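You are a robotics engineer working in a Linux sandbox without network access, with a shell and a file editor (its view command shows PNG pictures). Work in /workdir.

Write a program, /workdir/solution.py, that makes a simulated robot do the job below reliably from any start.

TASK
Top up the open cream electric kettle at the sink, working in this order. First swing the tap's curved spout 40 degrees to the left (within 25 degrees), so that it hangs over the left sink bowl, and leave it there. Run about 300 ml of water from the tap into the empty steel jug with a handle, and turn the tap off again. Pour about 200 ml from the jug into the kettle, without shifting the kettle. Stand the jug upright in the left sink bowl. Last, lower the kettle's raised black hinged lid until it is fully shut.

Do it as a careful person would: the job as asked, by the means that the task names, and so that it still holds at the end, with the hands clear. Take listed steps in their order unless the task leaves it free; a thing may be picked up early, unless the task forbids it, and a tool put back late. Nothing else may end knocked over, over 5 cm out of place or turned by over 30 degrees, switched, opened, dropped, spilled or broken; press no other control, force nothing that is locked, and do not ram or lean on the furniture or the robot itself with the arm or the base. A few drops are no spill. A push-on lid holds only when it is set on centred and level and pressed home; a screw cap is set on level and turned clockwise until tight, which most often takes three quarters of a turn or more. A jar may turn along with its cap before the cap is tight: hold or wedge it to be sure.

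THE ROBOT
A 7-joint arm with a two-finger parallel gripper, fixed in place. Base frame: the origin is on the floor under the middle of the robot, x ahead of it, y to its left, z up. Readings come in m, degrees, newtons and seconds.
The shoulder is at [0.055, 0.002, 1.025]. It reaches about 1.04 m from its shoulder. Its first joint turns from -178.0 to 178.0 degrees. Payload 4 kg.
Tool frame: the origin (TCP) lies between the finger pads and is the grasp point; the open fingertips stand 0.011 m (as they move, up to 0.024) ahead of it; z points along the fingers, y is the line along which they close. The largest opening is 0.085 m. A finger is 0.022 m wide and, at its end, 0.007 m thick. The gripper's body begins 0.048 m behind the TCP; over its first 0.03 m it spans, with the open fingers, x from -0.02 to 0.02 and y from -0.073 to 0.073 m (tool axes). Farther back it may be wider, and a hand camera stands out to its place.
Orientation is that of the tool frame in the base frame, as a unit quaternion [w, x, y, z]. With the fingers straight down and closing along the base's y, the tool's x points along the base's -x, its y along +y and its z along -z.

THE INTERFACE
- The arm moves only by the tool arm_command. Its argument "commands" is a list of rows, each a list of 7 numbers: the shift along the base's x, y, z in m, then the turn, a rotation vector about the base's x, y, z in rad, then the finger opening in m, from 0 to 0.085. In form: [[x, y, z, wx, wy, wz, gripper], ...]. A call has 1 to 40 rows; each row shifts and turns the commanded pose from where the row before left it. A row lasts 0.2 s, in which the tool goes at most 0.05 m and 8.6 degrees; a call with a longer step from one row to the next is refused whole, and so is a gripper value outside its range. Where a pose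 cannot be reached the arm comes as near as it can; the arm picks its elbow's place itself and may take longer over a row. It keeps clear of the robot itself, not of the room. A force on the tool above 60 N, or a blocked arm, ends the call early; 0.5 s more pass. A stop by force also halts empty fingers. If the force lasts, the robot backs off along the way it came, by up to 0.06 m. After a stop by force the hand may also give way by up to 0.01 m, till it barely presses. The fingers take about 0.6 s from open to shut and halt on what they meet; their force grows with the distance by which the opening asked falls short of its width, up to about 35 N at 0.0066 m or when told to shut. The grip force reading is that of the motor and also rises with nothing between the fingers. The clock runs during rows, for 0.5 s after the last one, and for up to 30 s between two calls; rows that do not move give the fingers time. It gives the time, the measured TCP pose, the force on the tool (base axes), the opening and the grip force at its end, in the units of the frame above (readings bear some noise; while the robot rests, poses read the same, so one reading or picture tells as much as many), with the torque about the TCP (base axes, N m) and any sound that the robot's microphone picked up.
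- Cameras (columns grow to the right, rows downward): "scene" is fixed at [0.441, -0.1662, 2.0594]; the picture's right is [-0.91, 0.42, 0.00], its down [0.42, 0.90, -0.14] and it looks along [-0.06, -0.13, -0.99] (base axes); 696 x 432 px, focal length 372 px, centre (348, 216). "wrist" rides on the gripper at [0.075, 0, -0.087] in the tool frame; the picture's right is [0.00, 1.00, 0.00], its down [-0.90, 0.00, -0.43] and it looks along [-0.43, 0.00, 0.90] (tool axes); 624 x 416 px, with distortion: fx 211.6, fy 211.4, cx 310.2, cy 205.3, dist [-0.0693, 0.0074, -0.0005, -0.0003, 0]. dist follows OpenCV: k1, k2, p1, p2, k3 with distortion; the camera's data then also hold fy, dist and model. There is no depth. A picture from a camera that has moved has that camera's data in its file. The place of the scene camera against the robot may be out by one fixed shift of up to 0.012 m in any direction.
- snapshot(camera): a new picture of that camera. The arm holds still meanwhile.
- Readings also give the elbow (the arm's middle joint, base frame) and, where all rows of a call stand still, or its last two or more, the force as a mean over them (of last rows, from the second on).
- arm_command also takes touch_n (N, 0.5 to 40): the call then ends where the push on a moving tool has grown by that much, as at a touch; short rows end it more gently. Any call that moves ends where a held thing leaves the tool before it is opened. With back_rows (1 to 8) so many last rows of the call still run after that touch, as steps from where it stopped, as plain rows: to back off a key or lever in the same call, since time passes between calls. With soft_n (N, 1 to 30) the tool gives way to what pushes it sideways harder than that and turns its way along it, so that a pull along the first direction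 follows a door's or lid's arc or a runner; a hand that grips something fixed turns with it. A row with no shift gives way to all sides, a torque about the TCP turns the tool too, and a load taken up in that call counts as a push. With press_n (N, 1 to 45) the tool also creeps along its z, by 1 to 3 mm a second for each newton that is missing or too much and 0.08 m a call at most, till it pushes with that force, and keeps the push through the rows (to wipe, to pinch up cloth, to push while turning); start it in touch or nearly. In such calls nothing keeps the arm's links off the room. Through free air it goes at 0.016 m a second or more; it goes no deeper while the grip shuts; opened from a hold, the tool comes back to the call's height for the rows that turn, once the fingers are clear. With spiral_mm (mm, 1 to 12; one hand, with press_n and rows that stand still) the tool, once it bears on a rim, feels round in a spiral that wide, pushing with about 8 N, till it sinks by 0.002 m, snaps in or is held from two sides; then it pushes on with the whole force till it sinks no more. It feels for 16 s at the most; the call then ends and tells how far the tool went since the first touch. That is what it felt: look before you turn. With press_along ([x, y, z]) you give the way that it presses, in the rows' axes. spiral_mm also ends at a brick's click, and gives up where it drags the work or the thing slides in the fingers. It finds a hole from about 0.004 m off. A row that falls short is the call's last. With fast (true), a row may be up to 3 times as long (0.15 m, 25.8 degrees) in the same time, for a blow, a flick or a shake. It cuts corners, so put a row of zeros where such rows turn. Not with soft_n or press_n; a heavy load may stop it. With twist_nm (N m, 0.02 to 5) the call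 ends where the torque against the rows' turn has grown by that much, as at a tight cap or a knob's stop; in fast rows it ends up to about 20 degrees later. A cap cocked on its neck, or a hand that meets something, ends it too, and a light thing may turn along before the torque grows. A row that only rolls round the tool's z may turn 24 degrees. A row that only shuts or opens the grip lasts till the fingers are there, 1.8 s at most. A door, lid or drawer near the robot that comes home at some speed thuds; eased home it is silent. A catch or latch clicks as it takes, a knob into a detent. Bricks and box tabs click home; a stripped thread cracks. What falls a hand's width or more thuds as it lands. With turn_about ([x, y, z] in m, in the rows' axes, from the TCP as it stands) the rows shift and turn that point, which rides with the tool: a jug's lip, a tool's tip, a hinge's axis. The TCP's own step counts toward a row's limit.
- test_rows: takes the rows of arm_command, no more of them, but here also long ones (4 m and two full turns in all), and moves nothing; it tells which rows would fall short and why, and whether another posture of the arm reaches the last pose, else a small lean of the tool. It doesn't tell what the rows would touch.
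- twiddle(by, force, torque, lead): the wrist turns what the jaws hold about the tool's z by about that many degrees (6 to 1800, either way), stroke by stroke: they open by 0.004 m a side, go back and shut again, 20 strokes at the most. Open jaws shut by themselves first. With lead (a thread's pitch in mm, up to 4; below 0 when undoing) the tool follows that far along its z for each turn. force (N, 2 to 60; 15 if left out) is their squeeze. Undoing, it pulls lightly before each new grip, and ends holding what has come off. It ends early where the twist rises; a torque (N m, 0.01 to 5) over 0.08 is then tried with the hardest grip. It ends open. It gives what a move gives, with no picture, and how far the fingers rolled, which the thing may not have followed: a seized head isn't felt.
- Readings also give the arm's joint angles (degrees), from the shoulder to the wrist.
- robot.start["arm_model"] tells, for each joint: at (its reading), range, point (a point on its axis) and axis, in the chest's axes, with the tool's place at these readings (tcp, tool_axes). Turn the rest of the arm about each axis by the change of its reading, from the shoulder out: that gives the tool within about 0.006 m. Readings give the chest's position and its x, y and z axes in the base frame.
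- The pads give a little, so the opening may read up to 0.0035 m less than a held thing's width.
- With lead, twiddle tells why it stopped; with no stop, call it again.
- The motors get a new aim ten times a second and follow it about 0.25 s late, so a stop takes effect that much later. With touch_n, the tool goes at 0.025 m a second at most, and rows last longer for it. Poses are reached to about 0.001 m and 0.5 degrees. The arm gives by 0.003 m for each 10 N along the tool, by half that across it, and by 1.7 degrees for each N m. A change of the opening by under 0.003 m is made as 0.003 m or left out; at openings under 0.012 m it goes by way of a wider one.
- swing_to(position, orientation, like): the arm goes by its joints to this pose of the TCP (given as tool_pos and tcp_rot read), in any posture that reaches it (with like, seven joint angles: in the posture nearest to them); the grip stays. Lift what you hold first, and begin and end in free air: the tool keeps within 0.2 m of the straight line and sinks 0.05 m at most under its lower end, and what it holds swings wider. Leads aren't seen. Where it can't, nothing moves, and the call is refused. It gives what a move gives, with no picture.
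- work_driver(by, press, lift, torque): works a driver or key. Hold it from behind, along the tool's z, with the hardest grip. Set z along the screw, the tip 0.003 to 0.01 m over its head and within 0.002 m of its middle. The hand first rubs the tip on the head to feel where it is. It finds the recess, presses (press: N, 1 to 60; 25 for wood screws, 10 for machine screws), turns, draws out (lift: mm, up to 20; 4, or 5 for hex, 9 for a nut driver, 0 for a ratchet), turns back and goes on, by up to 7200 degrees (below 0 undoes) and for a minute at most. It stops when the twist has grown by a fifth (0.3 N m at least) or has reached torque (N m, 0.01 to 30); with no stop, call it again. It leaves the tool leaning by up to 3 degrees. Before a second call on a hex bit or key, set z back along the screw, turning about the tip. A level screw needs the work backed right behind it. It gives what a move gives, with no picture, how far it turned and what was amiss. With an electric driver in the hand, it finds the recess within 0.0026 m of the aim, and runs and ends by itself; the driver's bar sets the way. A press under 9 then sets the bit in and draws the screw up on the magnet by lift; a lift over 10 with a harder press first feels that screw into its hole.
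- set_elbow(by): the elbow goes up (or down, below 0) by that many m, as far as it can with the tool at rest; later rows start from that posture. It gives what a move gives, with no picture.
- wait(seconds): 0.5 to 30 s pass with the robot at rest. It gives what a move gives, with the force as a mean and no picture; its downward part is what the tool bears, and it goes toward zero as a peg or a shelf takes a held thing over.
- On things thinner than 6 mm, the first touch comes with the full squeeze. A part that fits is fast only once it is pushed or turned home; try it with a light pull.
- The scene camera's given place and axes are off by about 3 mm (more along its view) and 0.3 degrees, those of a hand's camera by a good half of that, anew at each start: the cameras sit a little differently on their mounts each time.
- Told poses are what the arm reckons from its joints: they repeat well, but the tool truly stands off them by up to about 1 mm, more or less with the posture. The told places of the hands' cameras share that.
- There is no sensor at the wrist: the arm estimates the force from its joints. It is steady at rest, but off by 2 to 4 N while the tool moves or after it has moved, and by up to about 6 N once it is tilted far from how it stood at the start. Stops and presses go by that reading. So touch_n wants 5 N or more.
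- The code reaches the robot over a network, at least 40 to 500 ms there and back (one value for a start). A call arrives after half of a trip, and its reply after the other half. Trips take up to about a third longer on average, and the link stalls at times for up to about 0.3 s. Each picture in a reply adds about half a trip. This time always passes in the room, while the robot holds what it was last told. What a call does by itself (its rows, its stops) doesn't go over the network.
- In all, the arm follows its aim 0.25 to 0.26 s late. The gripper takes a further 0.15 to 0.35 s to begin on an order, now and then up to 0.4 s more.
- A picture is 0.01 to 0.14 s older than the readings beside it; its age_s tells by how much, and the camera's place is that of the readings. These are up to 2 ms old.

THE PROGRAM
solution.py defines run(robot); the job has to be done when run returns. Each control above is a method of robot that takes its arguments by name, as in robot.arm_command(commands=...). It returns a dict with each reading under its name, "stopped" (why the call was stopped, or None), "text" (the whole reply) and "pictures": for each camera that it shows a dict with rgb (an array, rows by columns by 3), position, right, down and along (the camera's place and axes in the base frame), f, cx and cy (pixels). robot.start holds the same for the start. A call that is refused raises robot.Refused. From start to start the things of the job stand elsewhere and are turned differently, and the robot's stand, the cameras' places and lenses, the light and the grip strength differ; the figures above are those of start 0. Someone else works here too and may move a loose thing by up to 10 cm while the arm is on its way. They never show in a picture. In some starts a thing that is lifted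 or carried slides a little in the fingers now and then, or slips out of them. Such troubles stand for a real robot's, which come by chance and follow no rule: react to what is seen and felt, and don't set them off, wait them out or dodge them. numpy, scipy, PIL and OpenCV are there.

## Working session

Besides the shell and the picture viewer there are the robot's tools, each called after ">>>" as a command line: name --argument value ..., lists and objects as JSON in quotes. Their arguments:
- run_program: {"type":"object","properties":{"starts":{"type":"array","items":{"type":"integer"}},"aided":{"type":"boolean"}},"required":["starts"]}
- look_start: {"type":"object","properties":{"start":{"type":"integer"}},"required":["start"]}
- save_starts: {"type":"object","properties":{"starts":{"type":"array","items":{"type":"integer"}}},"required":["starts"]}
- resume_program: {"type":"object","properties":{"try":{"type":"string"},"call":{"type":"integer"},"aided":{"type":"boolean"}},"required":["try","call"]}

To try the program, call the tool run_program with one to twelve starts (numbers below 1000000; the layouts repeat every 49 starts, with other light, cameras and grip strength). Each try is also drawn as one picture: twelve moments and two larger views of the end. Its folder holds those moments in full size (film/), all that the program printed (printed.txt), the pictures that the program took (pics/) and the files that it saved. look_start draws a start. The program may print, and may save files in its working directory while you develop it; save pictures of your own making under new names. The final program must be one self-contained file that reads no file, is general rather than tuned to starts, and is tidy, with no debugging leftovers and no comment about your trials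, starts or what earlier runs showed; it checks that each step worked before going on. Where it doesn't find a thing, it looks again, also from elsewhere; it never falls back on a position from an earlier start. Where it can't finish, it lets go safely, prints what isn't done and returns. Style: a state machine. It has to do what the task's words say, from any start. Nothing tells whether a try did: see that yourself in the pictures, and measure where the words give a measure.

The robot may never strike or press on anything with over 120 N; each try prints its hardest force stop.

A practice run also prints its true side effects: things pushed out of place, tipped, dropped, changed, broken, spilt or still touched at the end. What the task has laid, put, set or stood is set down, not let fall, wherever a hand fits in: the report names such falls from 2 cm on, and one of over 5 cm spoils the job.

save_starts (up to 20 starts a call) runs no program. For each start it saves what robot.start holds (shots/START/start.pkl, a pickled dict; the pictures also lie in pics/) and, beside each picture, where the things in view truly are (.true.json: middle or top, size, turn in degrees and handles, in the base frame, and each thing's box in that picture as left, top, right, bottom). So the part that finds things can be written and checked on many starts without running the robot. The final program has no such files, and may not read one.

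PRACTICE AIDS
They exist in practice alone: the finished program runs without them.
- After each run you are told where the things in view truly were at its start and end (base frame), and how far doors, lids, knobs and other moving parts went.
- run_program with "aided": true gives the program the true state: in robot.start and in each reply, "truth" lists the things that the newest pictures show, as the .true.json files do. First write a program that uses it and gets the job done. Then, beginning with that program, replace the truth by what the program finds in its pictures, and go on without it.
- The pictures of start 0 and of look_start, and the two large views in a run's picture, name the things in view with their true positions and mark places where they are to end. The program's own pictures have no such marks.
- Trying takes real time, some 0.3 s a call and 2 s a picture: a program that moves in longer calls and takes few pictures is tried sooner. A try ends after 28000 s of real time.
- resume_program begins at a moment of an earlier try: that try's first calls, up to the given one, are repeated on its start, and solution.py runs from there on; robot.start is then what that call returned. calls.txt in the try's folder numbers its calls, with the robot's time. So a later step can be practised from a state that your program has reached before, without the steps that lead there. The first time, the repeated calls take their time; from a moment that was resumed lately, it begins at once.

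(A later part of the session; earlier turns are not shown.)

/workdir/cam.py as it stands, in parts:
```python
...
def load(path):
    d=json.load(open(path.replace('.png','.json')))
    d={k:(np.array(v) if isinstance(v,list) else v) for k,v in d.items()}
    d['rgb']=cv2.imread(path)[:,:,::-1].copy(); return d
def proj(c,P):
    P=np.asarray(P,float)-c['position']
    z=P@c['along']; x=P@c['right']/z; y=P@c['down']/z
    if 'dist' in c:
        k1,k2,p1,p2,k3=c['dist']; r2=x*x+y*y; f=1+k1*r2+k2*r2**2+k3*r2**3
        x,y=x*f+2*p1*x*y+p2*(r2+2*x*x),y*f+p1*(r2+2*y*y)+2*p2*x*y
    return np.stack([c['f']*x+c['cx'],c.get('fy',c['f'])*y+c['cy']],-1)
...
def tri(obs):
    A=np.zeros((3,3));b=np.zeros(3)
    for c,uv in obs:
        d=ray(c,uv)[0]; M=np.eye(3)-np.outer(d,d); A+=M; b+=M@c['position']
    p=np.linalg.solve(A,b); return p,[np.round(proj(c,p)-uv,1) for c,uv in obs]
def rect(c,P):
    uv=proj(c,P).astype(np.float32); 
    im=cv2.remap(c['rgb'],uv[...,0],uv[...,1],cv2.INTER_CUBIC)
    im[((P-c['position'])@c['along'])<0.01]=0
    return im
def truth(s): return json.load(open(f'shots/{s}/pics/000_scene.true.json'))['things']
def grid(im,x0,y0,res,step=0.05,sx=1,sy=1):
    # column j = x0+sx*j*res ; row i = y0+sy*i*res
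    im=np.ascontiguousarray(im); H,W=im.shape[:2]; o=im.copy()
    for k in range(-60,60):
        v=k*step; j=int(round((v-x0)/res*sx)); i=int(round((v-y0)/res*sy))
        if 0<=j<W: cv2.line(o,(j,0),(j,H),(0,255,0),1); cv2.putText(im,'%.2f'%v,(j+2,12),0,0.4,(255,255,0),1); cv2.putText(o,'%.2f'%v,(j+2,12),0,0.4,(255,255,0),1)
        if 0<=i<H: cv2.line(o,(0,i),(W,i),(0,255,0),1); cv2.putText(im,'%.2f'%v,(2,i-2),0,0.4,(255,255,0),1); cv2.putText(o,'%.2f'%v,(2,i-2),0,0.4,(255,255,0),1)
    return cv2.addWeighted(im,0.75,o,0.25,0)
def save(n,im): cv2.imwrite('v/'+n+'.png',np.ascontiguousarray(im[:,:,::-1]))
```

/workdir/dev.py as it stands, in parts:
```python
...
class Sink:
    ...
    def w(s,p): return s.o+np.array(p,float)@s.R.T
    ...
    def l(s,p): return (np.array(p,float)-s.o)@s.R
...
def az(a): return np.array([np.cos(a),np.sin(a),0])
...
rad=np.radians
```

>>> resume_program --try "runs/007_start0" --call 37 --aided true

```text
start 0: the program ran to its end; ended at 181 s after 71 calls; force stops 0; side effects: steel jug is still touched; picture: runs/008_start0/film.png
truly, at the start (base frame, m): tap spout middle [0.46, -0.584, 1.193], turned to 0.0 degrees (shut 0.0, open 75.0); steel jug middle [0.719, -0.064, 0.96], turned 112.0 degrees; kettle middle [0.166, -0.696, 0.743], turned -89.0 degrees; left sink bowl top [0.474, -0.311, 0.645], turned -135.0 degrees; kettle lid middle [0.166, -0.718, 0.901], turned to 81.8 degrees (shut 0.0, open 82.0)
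truly, at the end (base frame, m): tap spout middle [0.565, -0.574, 1.193], turned to -68.0 degrees (shut 0.0, open 75.0); steel jug middle [0.464, -0.336, 0.815], turned 75.0 degrees; kettle middle [0.166, -0.696, 0.743], turned -89.0 degrees; kettle lid middle [0.166, -0.718, 0.901], turned to 81.8 degrees (shut 0.0, open 82.0); spray head middle [0.63, -0.463, 1.056], turned to 9.7 degrees (shut 0.0, open 30.0); teal tongs arm middle [0.776, -0.334, 1.048], turned to -3.0 degrees (shut -3.0, open 4.0); drain tray middle [0.808, -0.13, 0.923], turned -130.0 degrees; steel tongs middle [0.772, -0.407, 1.056], turned -129.0 degrees; pastry brush middle [0.848, -0.225, 0.924], turned -52.0 degrees; teal tongs middle [0.796, -0.337, 1.042], turned 158.0 degrees; nylon ladle middle [0.819, -0.366, 0.992], turned -55.0 degrees; utensil pot middle [0.847, -0.348, 0.969], turned -135.0 degrees; melon baller middle [0.838, -0.319, 0.987], turned -111.0 degrees; tongs arm middle [0.803, -0.37, 1.064], turned to -0.0 degrees (shut 0.0, open 20.0); tap lever middle [0.476, -0.641, 0.967], turned to -0.0 degrees (shut 0.0, open 50.0); serving spoon middle [0.857, -0.315, 1.012], turned -119.0 degrees
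truly, parts that move: tap spout turns from 0 (shut) to 75 (open) degrees: 0 at the start, -68 to 0 on the way, -68 at the end; kettle lid turns from 0 (shut) to 82 (open) degrees: 81.8 at the start, 81.8 to 81.8 on the way, 81.8 at the end; spray head turns from 0 (shut) to 30 (open) degrees: 10 at the start, 9.7 to 10 on the way, 9.7 at the end; tap lever turns from 0 (shut) to 50 (open) degrees: 0 at the start, 0 to 1.5 on the way, -0 at the end; teal tongs arm turns from -3 (shut) to 4 (open) degrees: -3 at the start, -3 to -3 on the way, -3 at the end; tongs arm turns from 0 (shut) to 20 (open) degrees: -0 at the start, -0 to -0 on the way, -0 at the end
, 0.114, 0.1], 'yaw': 75.0, 'tilt': 2, 'foot_top_z': [0.738, 0.846]}
go [ 0.468 -0.306  0.83 ] err [-0.0002  0.001  -0.0004] None t 163.6 F [0.0, -1.4, -6.9] T [0.48, -0.21, 0.19] gap 0.0076 34.5 q [-32.0, 35.3, 6.3, 102.9, -5.3, 31.7, -4.1] []
20 {'name': 'steel jug', 'centre': [0.421, -0.352, 0.79], 'size': [0.151, 0.114, 0.1], 'yaw': 73.0, 'tilt': 19, 'foot_top_z': [0.713, 0.868]}
go [ 0.468 -0.306  0.83 ] err [-0.0007  0.0009 -0.0005] None t 166.4 F [-1.0, -0.2, -5.6] T [0.19, -0.61, 0.12] gap 0.0076 34.8 q [-34.3, 42.8, 5.8, 85.7, -6.2, 56.3, -2.9] []
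35 {'name': 'steel jug', 'centre': [0.413, -0.345, 0.791], 'size': [0.151, 0.114, 0.1], 'yaw': 69.0, 'tilt': 34, 'foot_top_z': [0.7, 0.883]}
go [ 0.468 -0.306  0.83 ] err [-0.0005  0.0014 -0.0011] None t 169.7 F [-1.3, 0.1, -5.5] T [0.0, -0.59, 0.0] gap 0.0076 34.8 q [-35.3, 49.7, 5.7, 72.9, -6.5, 72.4, -3.1] []
45 {'name': 'steel jug', 'centre': [0.408, -0.34, 0.794], 'size': [0.151, 0.114, 0.1], 'yaw': 66.0, 'tilt': 44, 'foot_top_z': [0.696, 0.891]}
go [ 0.468 -0.306  0.83 ] err [0.0143 0.0154 0.0082] None t 172.3 F [-1.0, -1.6, -4.7] T [0.13, -0.64, -0.14] gap 0.0076 35.0 q [-34.9, 56.8, 4.8, 58.5, -7.0, 88.5, -3.1] []
55 {'name': 'steel jug', 'centre': [0.421, -0.324, 0.805], 'size': [0.151, 0.114, 0.1], 'yaw': 64.0, 'tilt': 53, 'foot_top_z': [0.704, 0.906]}
go [ 0.483 -0.29   0.838] err [0.0054 0.0032 0.0032] stopped in row 3: the arm was blocked (forearm on something outside); the commanded pose is now the measured one t 173.6 F [-0.9, 0.3, -5.1] T [0.01, -0.5, -0.07] gap 0.0076 35.1 q [-34.3, 58.8, 4.7, 54.3, -7.1, 93.0, -3.9] []
65 {'name': 'steel jug', 'centre': [0.425, -0.32, 0.81], 'size': [0.151, 0.114, 0.1], 'yaw': 64.0, 'tilt': 56, 'foot_top_z': [0.709, 0.911]}
go [ 0.488 -0.287  0.841] err [0.0133 0.0077 0.0089] stopped in row 6: the arm was blocked (forearm on something outside); the commanded pose is now the measured one t 175.4 F [-0.3, 0.2, -4.5] T [-0.07, -0.35, -0.11] gap 0.0076 34.8 q [-34.2, 68.2, 4.4, 35.7, -8.6, 110.7, -6.6] []
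70 {'name': 'steel jug', 'centre': [0.435, -0.309, 0.823], 'size': [0.151, 0.114, 0.1], 'yaw': 59.0, 'tilt': 64, 'foot_top_z': [0.722, 0.923]}
go [ 0.501 -0.279  0.85 ] err [-0.0002  0.0007  0.0013] None t 180.8 F [-0.2, -1.1, -2.7] T [0.35, -0.03, 0.25] gap 0.0076 35.4 q [-14.7, 30.5, 17.2, 119.0, -0.1, 3.3, -16.9] []
{'name': 'steel jug', 'centre': [0.464, -0.336, 0.815], 'size': [0.151, 0.114, 0.1], 'yaw': 75.0, 'tilt': 1, 'foot_top_z': [0.763, 0.868]}
```

```bash
cd /workdir; D=runs/008_start0; head -22 $D/printed.txt | cut -c1-190; grep -E "^-?[0-9.]+$" $D/printed.txt;  ls $D/pics/*.png | xargs -n1 basename | tr '\n' ' '
```

```text
dict_keys(['stopped', 'text', 'time', 'tool_pos', 'tcp_rot', 'force', 'mean force', 'torque', 'finger_gap', 'gripper_force', 'joint angles', 'elbow', "joints allow a turn about the tool's z 
path [ 0.463 -0.68   1.022] err [-0.0004 -0.0004 -0.0013] None t 65.6 F [-0.9, -0.1, -0.3] T [0.46, -0.26, 0.25] gap 0.01 34.9 q [77.8, -93.4, 63.4, 58.2, 61.5, 54.5, 5.0] []
go [ 0.464 -0.678  1.023] err [-0.0013 -0.0021 -0.0028] None t 66.8 F [-1.2, -4.4, -2.2] T [1.03, -0.52, 0.57] gap 0.01 34.8 q [77.6, -93.2, 63.7, 58.7, 61.9, 54.2, 4.9] []
go [ 0.464 -0.678  1.023] err [-0.0003  0.0001 -0.0004] None t 68.2 F [-1.2, -1.2, 0.9] T [0.12, 0.11, 0.59] gap 0.0305 0.1 q [77.5, -92.8, 63.9, 59.5, 62.6, 53.9, 5.4] []
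go [ 0.405 -0.674  1.038] err [-0.0008  0.0006 -0.001 ] None t 69.3 F [0.2, -0.6, 0.4] T [0.07, 0.04, 0.37] gap 0.0305 0.0 q [71.7, -92.9, 62.0, 60.9, 58.3, 58.6, 4.2] []
-0.0
go [ 0.274 -0.654  1.084] err [-0.0004  0.001  -0.0008] None t 70.9 F [-1.2, -2.3, 0.4] T [0.07, -0.05, 0.68] gap 0.0305 0.0 q [59.7, -90.8, 57.1, 63.4, 53.0, 69.4, 5.2] []
elbow [ 0.274 -0.654  1.084] err [-0.0005  0.     -0.0009] None t 75.8 F [-1.2, -0.8, 0.9] T [-0.06, 0.05, 0.51] gap 0.0305 0.1 q [70.0, -51.6, 156.2, 62.5, -56.4, 73.6, 63.3] []
time: 75.8
tool_pos: [0.2738, -0.6535, 1.0829]
tcp_rot: [-0.176, 0.729, -0.355, 0.559]
force: [-1.2, -0.8, 0.9]
torque: [-0.06, 0.05, 0.51]
finger_gap: 0.0305
gripper_force: 0.1
joint angles: [70.0, -51.6, 156.2, 62.5, -56.4, 73.6, 63.3]
elbow: [-0.0359, -0.3149, 1.288]
out of reach, approached as far as the arm can: row 1
chest position: [-0.0001, 0.0, 1.0247]
chest axes: [[1.0, 0.0, 0.0], [0.0, 1.0, 0.0], [0.0, 0.0, 1.0]]
go [ 0.381 -0.294  1.05 ] err [-0.0014 -0.0002 -0.001 ] None t 78.7 F [-1.2, -2.2, 2.0] T [0.3, -0.07, 0.41] gap 0.0848 0.1 q [83.8, 4.0, 132.6, 116.7, -8.0, 36.0, 8.1] []
go [ 0.452 -0.364  0.84 ] err [-0.0006 -0.0003 -0.0017] None t 82.7 F [0.1, -1.2, 2.8] T [0.25, 0.2, 0.45] gap 0.0848 0.0 q [-0.3, 48.6, 63.9, 124.6, -110.9, 41.7, 94.6] []
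-0.0
-0.0
-0.0
053_wrist.png 060_wrist.png 063_wrist.png 064_scene.png 077_wrist.png 084_wrist.png 086_wrist.png 087_scene.png 099_wrist.png 105_wrist.png 108_wrist.png 109_scene.png 114_wrist.png 117_wrist.png 119_wrist.png 121_wrist.png 124_wrist.png 126_wrist.png 128_wrist.png 130_wrist.png 131_scene.png 133_wrist.png 
```

```bash
cd /workdir; D=runs/008_start0/pics; python3 - <<'E'
import cv2,numpy as np
D='runs/008_start0/pics/'
def c(n,x,y,r): return cv2.resize(cv2.imread(D+n+'.png')[y-r:y+r,x-r:x+r],(420,420),interpolation=cv2.INTER_CUBIC)
a=np.hstack([c(n+'_wrist',310,165,70) for n in ('060','084','105')]+[c('114_wrist',390,250,130)])
b=np.hstack([c(n+'_wrist',310,185,90) for n in ('063','086','108')]+[c('117_wrist',390,250,130)])
d=np.hstack([c(n+'_wrist',390,250,130) for n in ('121','124','128','133')])
cv2.imwrite('v/m1.png',np.vstack([a,b,d]))
E
```

```text
(no output)
```

View /workdir/v/m1.png

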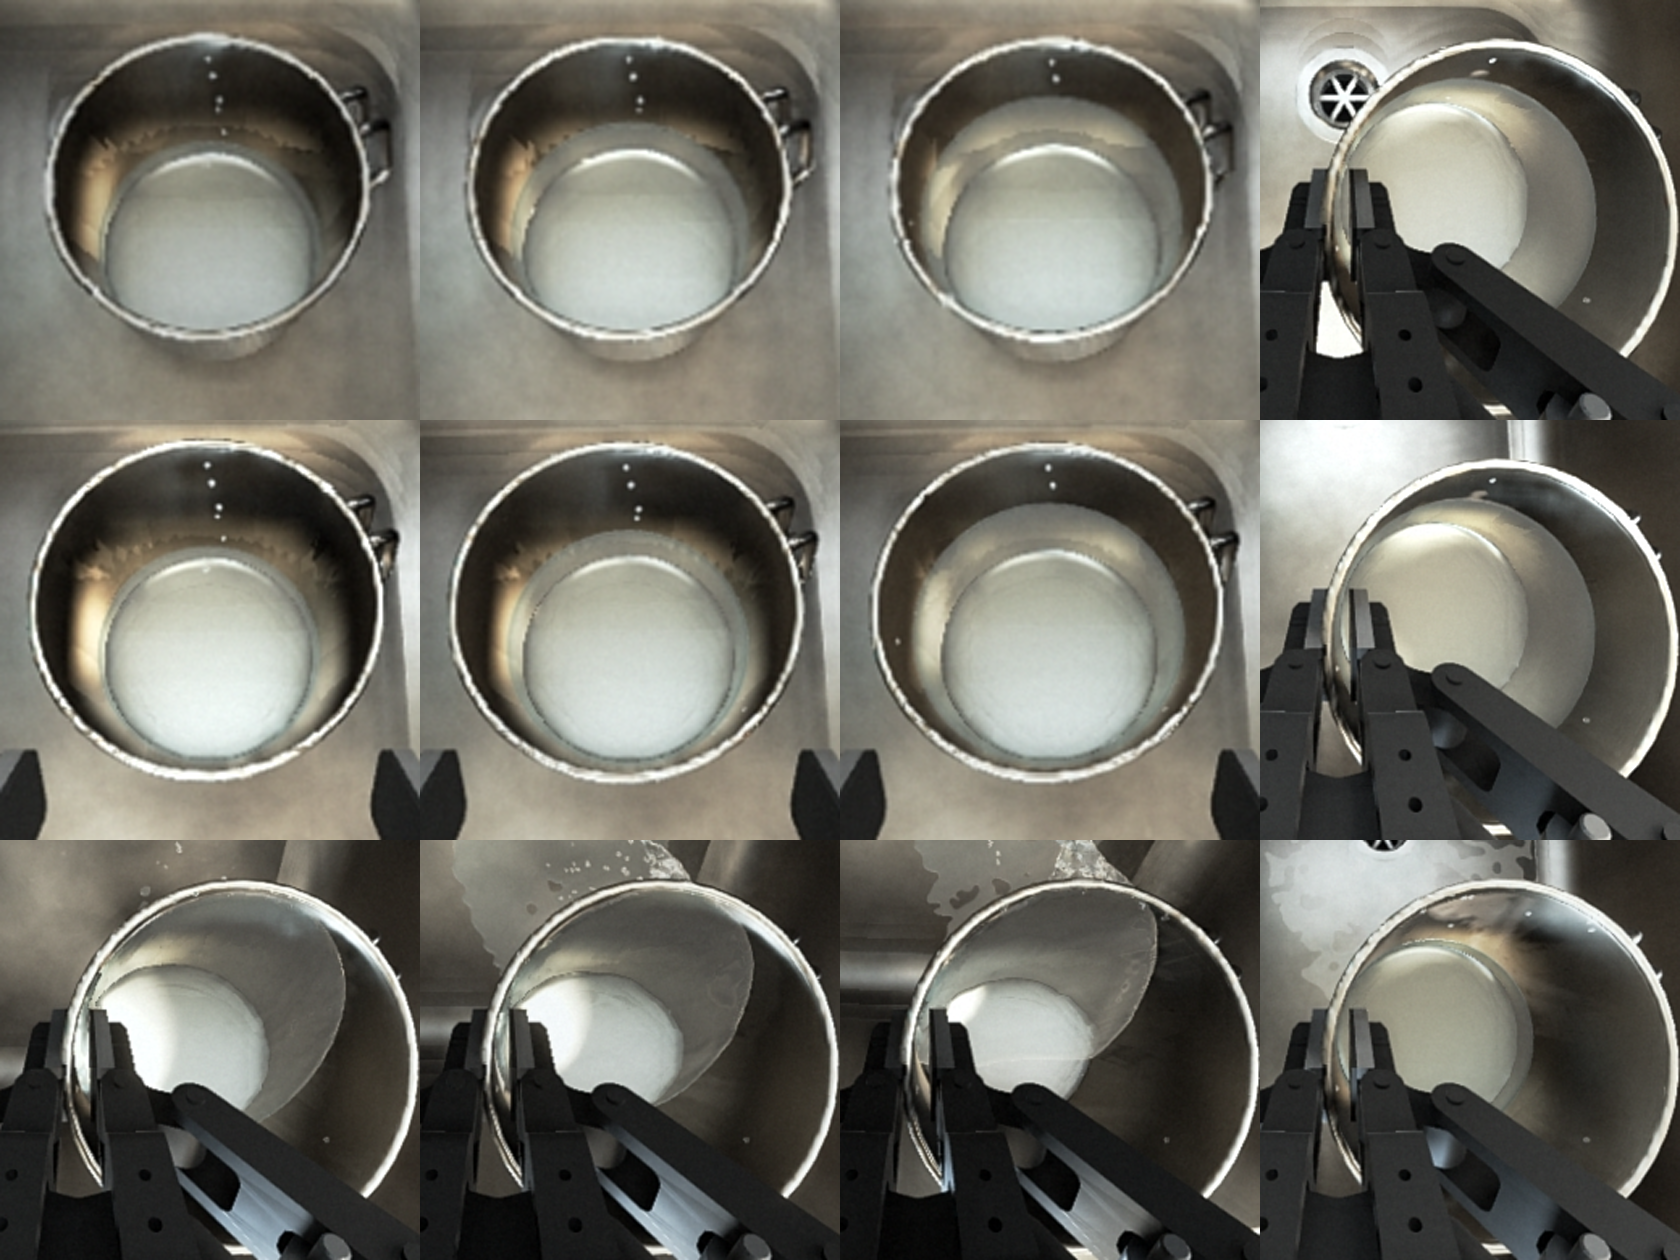

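```bash
cd /workdir; cat > t1.py <<'E'
from cam import *
from scipy import ndimage as ni, optimize as op
def samp(im,uv): return ni.map_coordinates(im,[uv[...,1],uv[...,0]],order=1,mode='nearest')
th=np.linspace(0,2*np.pi,180,endpoint=False); C=np.stack([np.cos(th),np.sin(th),0*th],-1)
out=[]
for D,n in [('007','061'),('008','060'),('008','063'),('008','084'),('008','086'),('008','105'),('008','108')]:
    c=load(f'runs/{D}_start0/pics/{n}_wrist.png'); g=np.log(c['rgb'].mean(-1)+10); ridge=ni.gaussian_filter(g,0.9)-ni.gaussian_filter(g,2.5)
    c0=np.array([0.522,-0.454,0.744])+0.0185*az(rad(75))
    f=lambda x:-samp(ridge,proj(c,c0+[x[0],x[1],0]+(0.0555+x[2])*C)).mean()
    r=op.minimize(f,[0,0,0],method='Nelder-Mead',options=dict(initial_simplex=np.r_[np.zeros((1,3)),np.eye(3)*0.001],xatol=1e-5))
    ce=c0+[r.x[0],r.x[1],0]; print(n,r.x,r.fun)
    hs=0.105-np.arange(230)*0.0005
    t=rad(-45)+np.linspace(-2.2,2.2,220); P=ce*[1,1,0]+0.0525*np.stack([np.cos(t),np.sin(t),0*t],-1)[None]+(0.645+hs)[:,None,None]*Z
    im=rect(c,P); out.append(grid(im,10,0.105,0.0005,step=0.01,sy=-1))
    b=np.log(im[:,30:-30,2]+10.); d=np.median(ni.gaussian_filter1d(b,2,axis=0,order=1),1)
    pk=[i for i in range(1,229) if d[i]>d[i-1] and d[i]>d[i+1] and d[i]>0.008]; print([(round(hs[i],4),round(d[i],3)) for i in pk])
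save('m1',cv2.resize(np.hstack(out),None,fx=1.2,fy=2))
E
python3 t1.py | sed 's/np.float64//g'
```

```text
061 [ 0.0001  0.0002 -0.0001] -0.2969845517047846
[((0.073), (0.025)), ((0.0685), (0.03)), ((0.0675), (0.029)), ((0.064), (0.026)), ((0.061), (0.023)), ((0.056), (0.019)), ((0.0135), (0.016)), ((-0.002), (0.008)), ((-0.004), (0.008)), ((-0.0055), (0.008))]
060 [-0.0008  0.0011  0.0003] -0.31192037864487465
[((0.098), (0.016)), ((0.0725), (0.009)), ((0.069), (0.016)), ((0.0655), (0.019)), ((0.0635), (0.017)), ((0.062), (0.019)), ((0.059), (0.016)), ((0.0565), (0.015)), ((0.054), (0.015)), ((0.0505), (0.012)), ((0.0475), (0.01)), ((0.0455), (0.01)), ((0.024), (0.024)), ((0.007), (0.011))]
063 [-0.0007  0.0004 -0.0002] -0.39164746113810944
[((0.0745), (0.011)), ((0.0735), (0.013)), ((0.07), (0.018)), ((0.069), (0.02)), ((0.0665), (0.023)), ((0.0645), (0.023)), ((0.06), (0.02)), ((0.059), (0.02)), ((0.0565), (0.021)), ((0.055), (0.019)), ((0.05), (0.013)), ((0.046), (0.009)), ((0.0445), (0.008)), ((0.023), (0.026)), ((0.017), (0.009)), ((0.0065), (0.011))]
084 [-0.0013  0.0018  0.0002] -0.2881263105348078
[((0.098), (0.012)), ((0.072), (0.012)), ((0.069), (0.015)), ((0.067), (0.014)), ((0.0645), (0.016)), ((0.062), (0.016)), ((0.0605), (0.015)), ((0.059), (0.015)), ((0.0575), (0.014)), ((0.056), (0.014)), ((0.055), (0.014)), ((0.054), (0.014)), ((0.052), (0.013)), ((0.0505), (0.013)), ((0.0495), (0.013)), ((0.0425), (0.031)), ((0.0375), (0.011)), ((0.0115), (0.01))]
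086 [-0.0011  0.0016 -0.0004] -0.36524372477365763
[((0.1045), (0.009)), ((0.069), (0.012)), ((0.062), (0.022)), ((0.058), (0.019)), ((0.056), (0.021)), ((0.054), (0.019)), ((0.051), (0.015)), ((0.049), (0.014)), ((0.0475), (0.014)), ((0.041), (0.032)), ((0.0365), (0.011)), ((0.012), (0.018)), ((0.011), (0.019))]
105 [-0.001   0.0017  0.0003] -0.26823501032305747
[((0.0665), (0.062))]
108 [-0.0011  0.0015 -0.0003] -0.3335937216903621
[((0.0655), (0.095)), ((0.018), (0.011)), ((0.0165), (0.009)), ((0.0155), (0.008))]
```

View /workdir/v/m1.png

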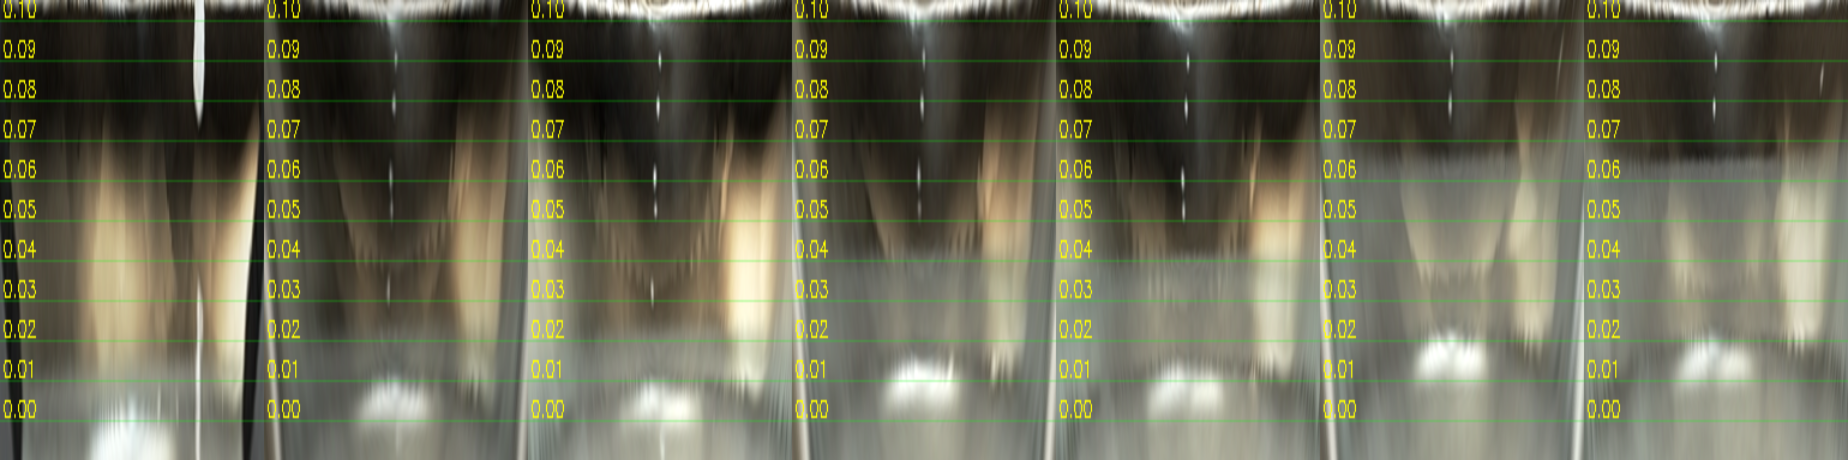

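```bash
cd /workdir
cat > t1.py <<'E'
from cam import *
for s in range(49):
    S=Sink(truth(s))
    for f in ('scene','wrist'):
        for t in json.load(open(f'shots/{s}/pics/000_{f}.true.json'))['things']:
            if f=='scene' and t['name'] in('drain tray','utensil pot','washing-up liquid bottle'): print(s,t['name'],S.l(t['centre']).round(3),t['yaw']-np.degrees(S.yaw))
J=[];K=[]
for s in range(49):
    S=Sink(truth(s)); d={t['name']:t for t in truth(s)}; j=d['steel jug']; k=d['kettle']
    J.append(S.l(j['centre']+0.0185*az(rad(j['yaw'])))); kk=k['centre']-0.032*az(rad(k['yaw'])); K.append([*S.l(kk),np.hypot(kk[0]-0.06,kk[1])])
print(np.min(J,0),np.max(J,0),np.min(K,0),np.max(K,0))
out=[]
for s in (8,42,1):
    c=load(f'shots/{s}/pics/000_scene.png'); im=cv2.resize(c['rgb'],None,fx=1.5,fy=1.5)
    for x in (-0.1,-0.15,-0.2):
        for z in np.arange(0.8,1.85,0.1):
            u=(proj(c,[x,0,z])*1.5).astype(int); cv2.circle(im,tuple(map(int,u)),2,(255,0,0) if x==-0.1 else (0,255,0) if x==-0.15 else (0,0,255),-1)
    out.append(im[:,500:])
save('m1',np.hstack(out))
c=load('runs/007_start0/pics/003_scene.png'); c2=load('runs/007_start0/pics/005_scene.png'); S=Sink(truth(0)); res=0.0007; o=[]
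for cc,zz in ((c,1.55),(c2,1.55)):
    U,V=np.meshgrid(-0.4+np.arange(650)*res,0.14-np.arange(330)*res); P=np.array([0.45,-0.15,zz])+U[...,None]*S.d([1,0,0])+V[...,None]*S.d([0,1,0])
    o.append(grid(rect(cc,P),-0.4,0.14,res,sy=-1))
m=cv2.imread('v/m1.png')[:,:,::-1]; o=np.hstack(o); save('m1',np.vstack([m,np.pad(o,((0,0),(0,m.shape[1]-o.shape[1]),(0,0)))]))
E
python3 t1.py
```

```text
8 drain tray [-0.168  0.658  0.923] -85.0
9 drain tray [-0.169  0.578  0.923] -85.0
17 drain tray [-0.168  0.65   0.923] -85.0
20 drain tray [-0.17   0.584  0.923] -85.0
30 drain tray [-0.169  0.582  0.923] -85.0
34 utensil pot [0.013 0.45  0.969] -90.0
36 washing-up liquid bottle [ 0.055 -0.143  1.01 ] -84.0
[-0.3259  0.4185  0.96  ] [-0.1705  0.762   0.96  ] [-0.3879 -0.3215  0.743   0.5022] [-0.1183 -0.1292  0.743   0.7875]
```

View /workdir/v/m1.png

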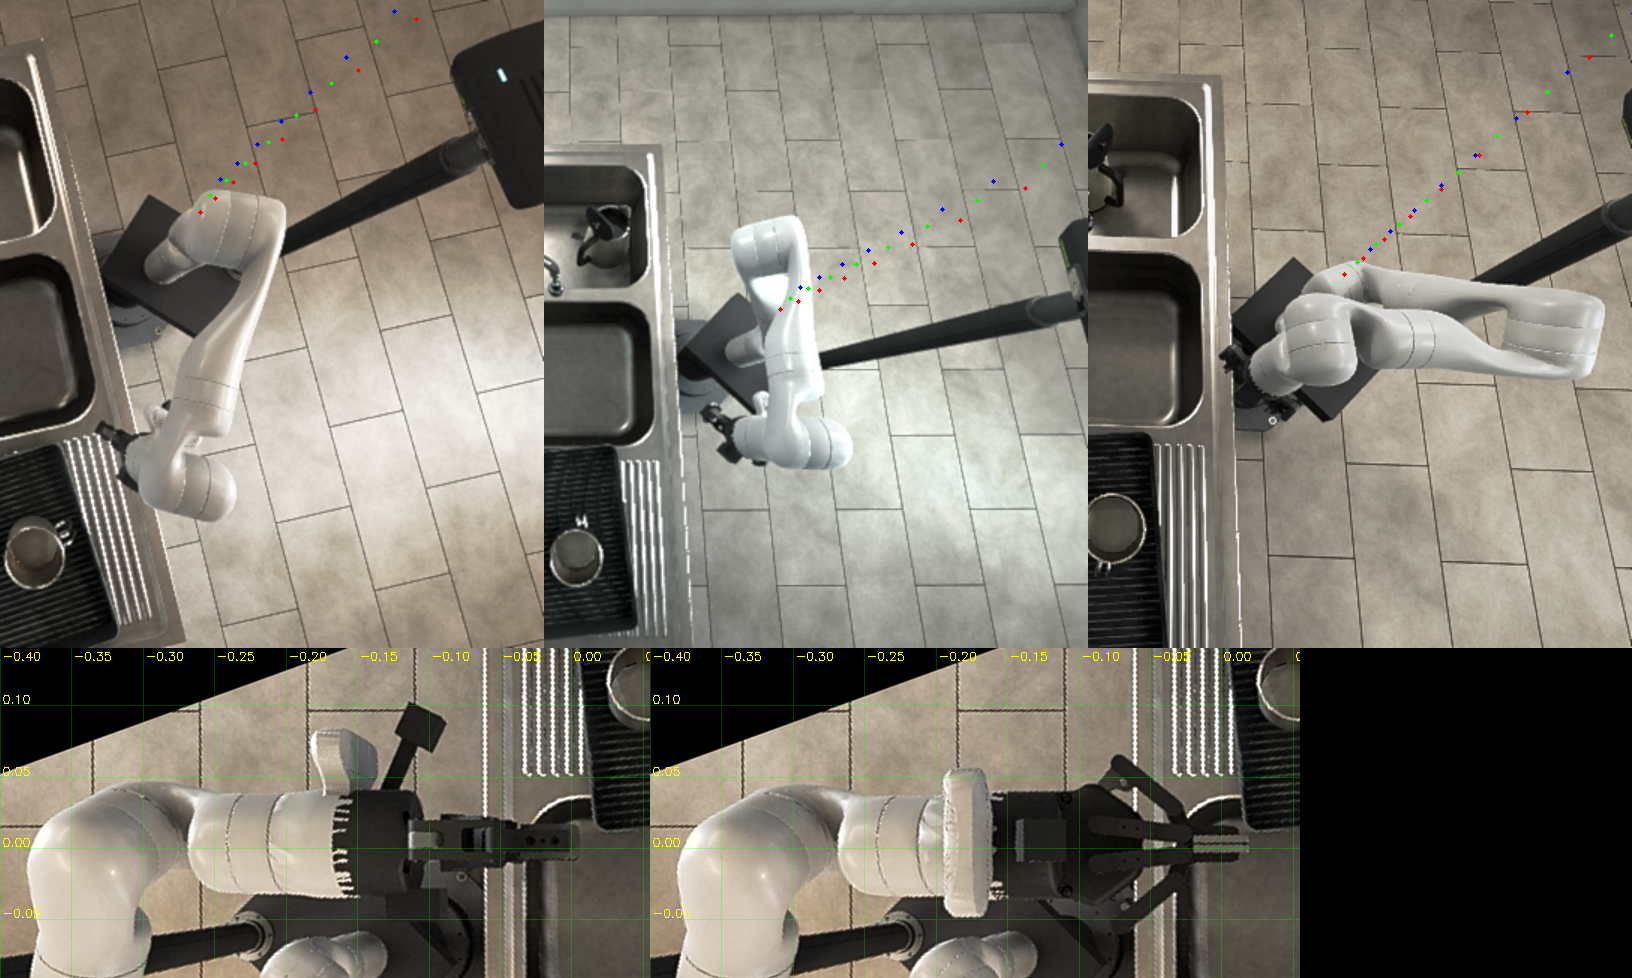

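```bash
cd /workdir; cat > t1.py <<'E'
from cam import *
L=lambda s:load(f'shots/{s}/pics/000_scene.png')
print(tri([(L(8),(653,97)),(L(42),(684,203))]))
print(tri([(L(0),(520,298)),(L(34),(467/.9,(940-776)/.9)),(L(36),((1113-626)/.9,(812-776)/.9))]))
out=[]
import glob
for s in range(49):
    c=L(s); S=Sink(truth(s)); res=0.004
    U,V=np.meshgrid(0.95-np.arange(190)*res,0.2-np.arange(170)*res)
    out.append(rect(c,S.w(np.stack([V,U,0*U+0.95],-1))))
out+=[out[0]*0]
save('m1',np.vstack([np.hstack(out[i:i+10]) for i in range(0,50,10)]))
E
python3 t1.py
```

```text
(array([-0.0204,  0.1464,  1.4772]), [array([0.8, 3.8]), array([-0.4, -3.1])])
(array([-0.0565,  0.1748,  0.7474]), [array([0.3, 0.8]), array([1.5, 0.4]), array([-3.2, -0.3])])
```

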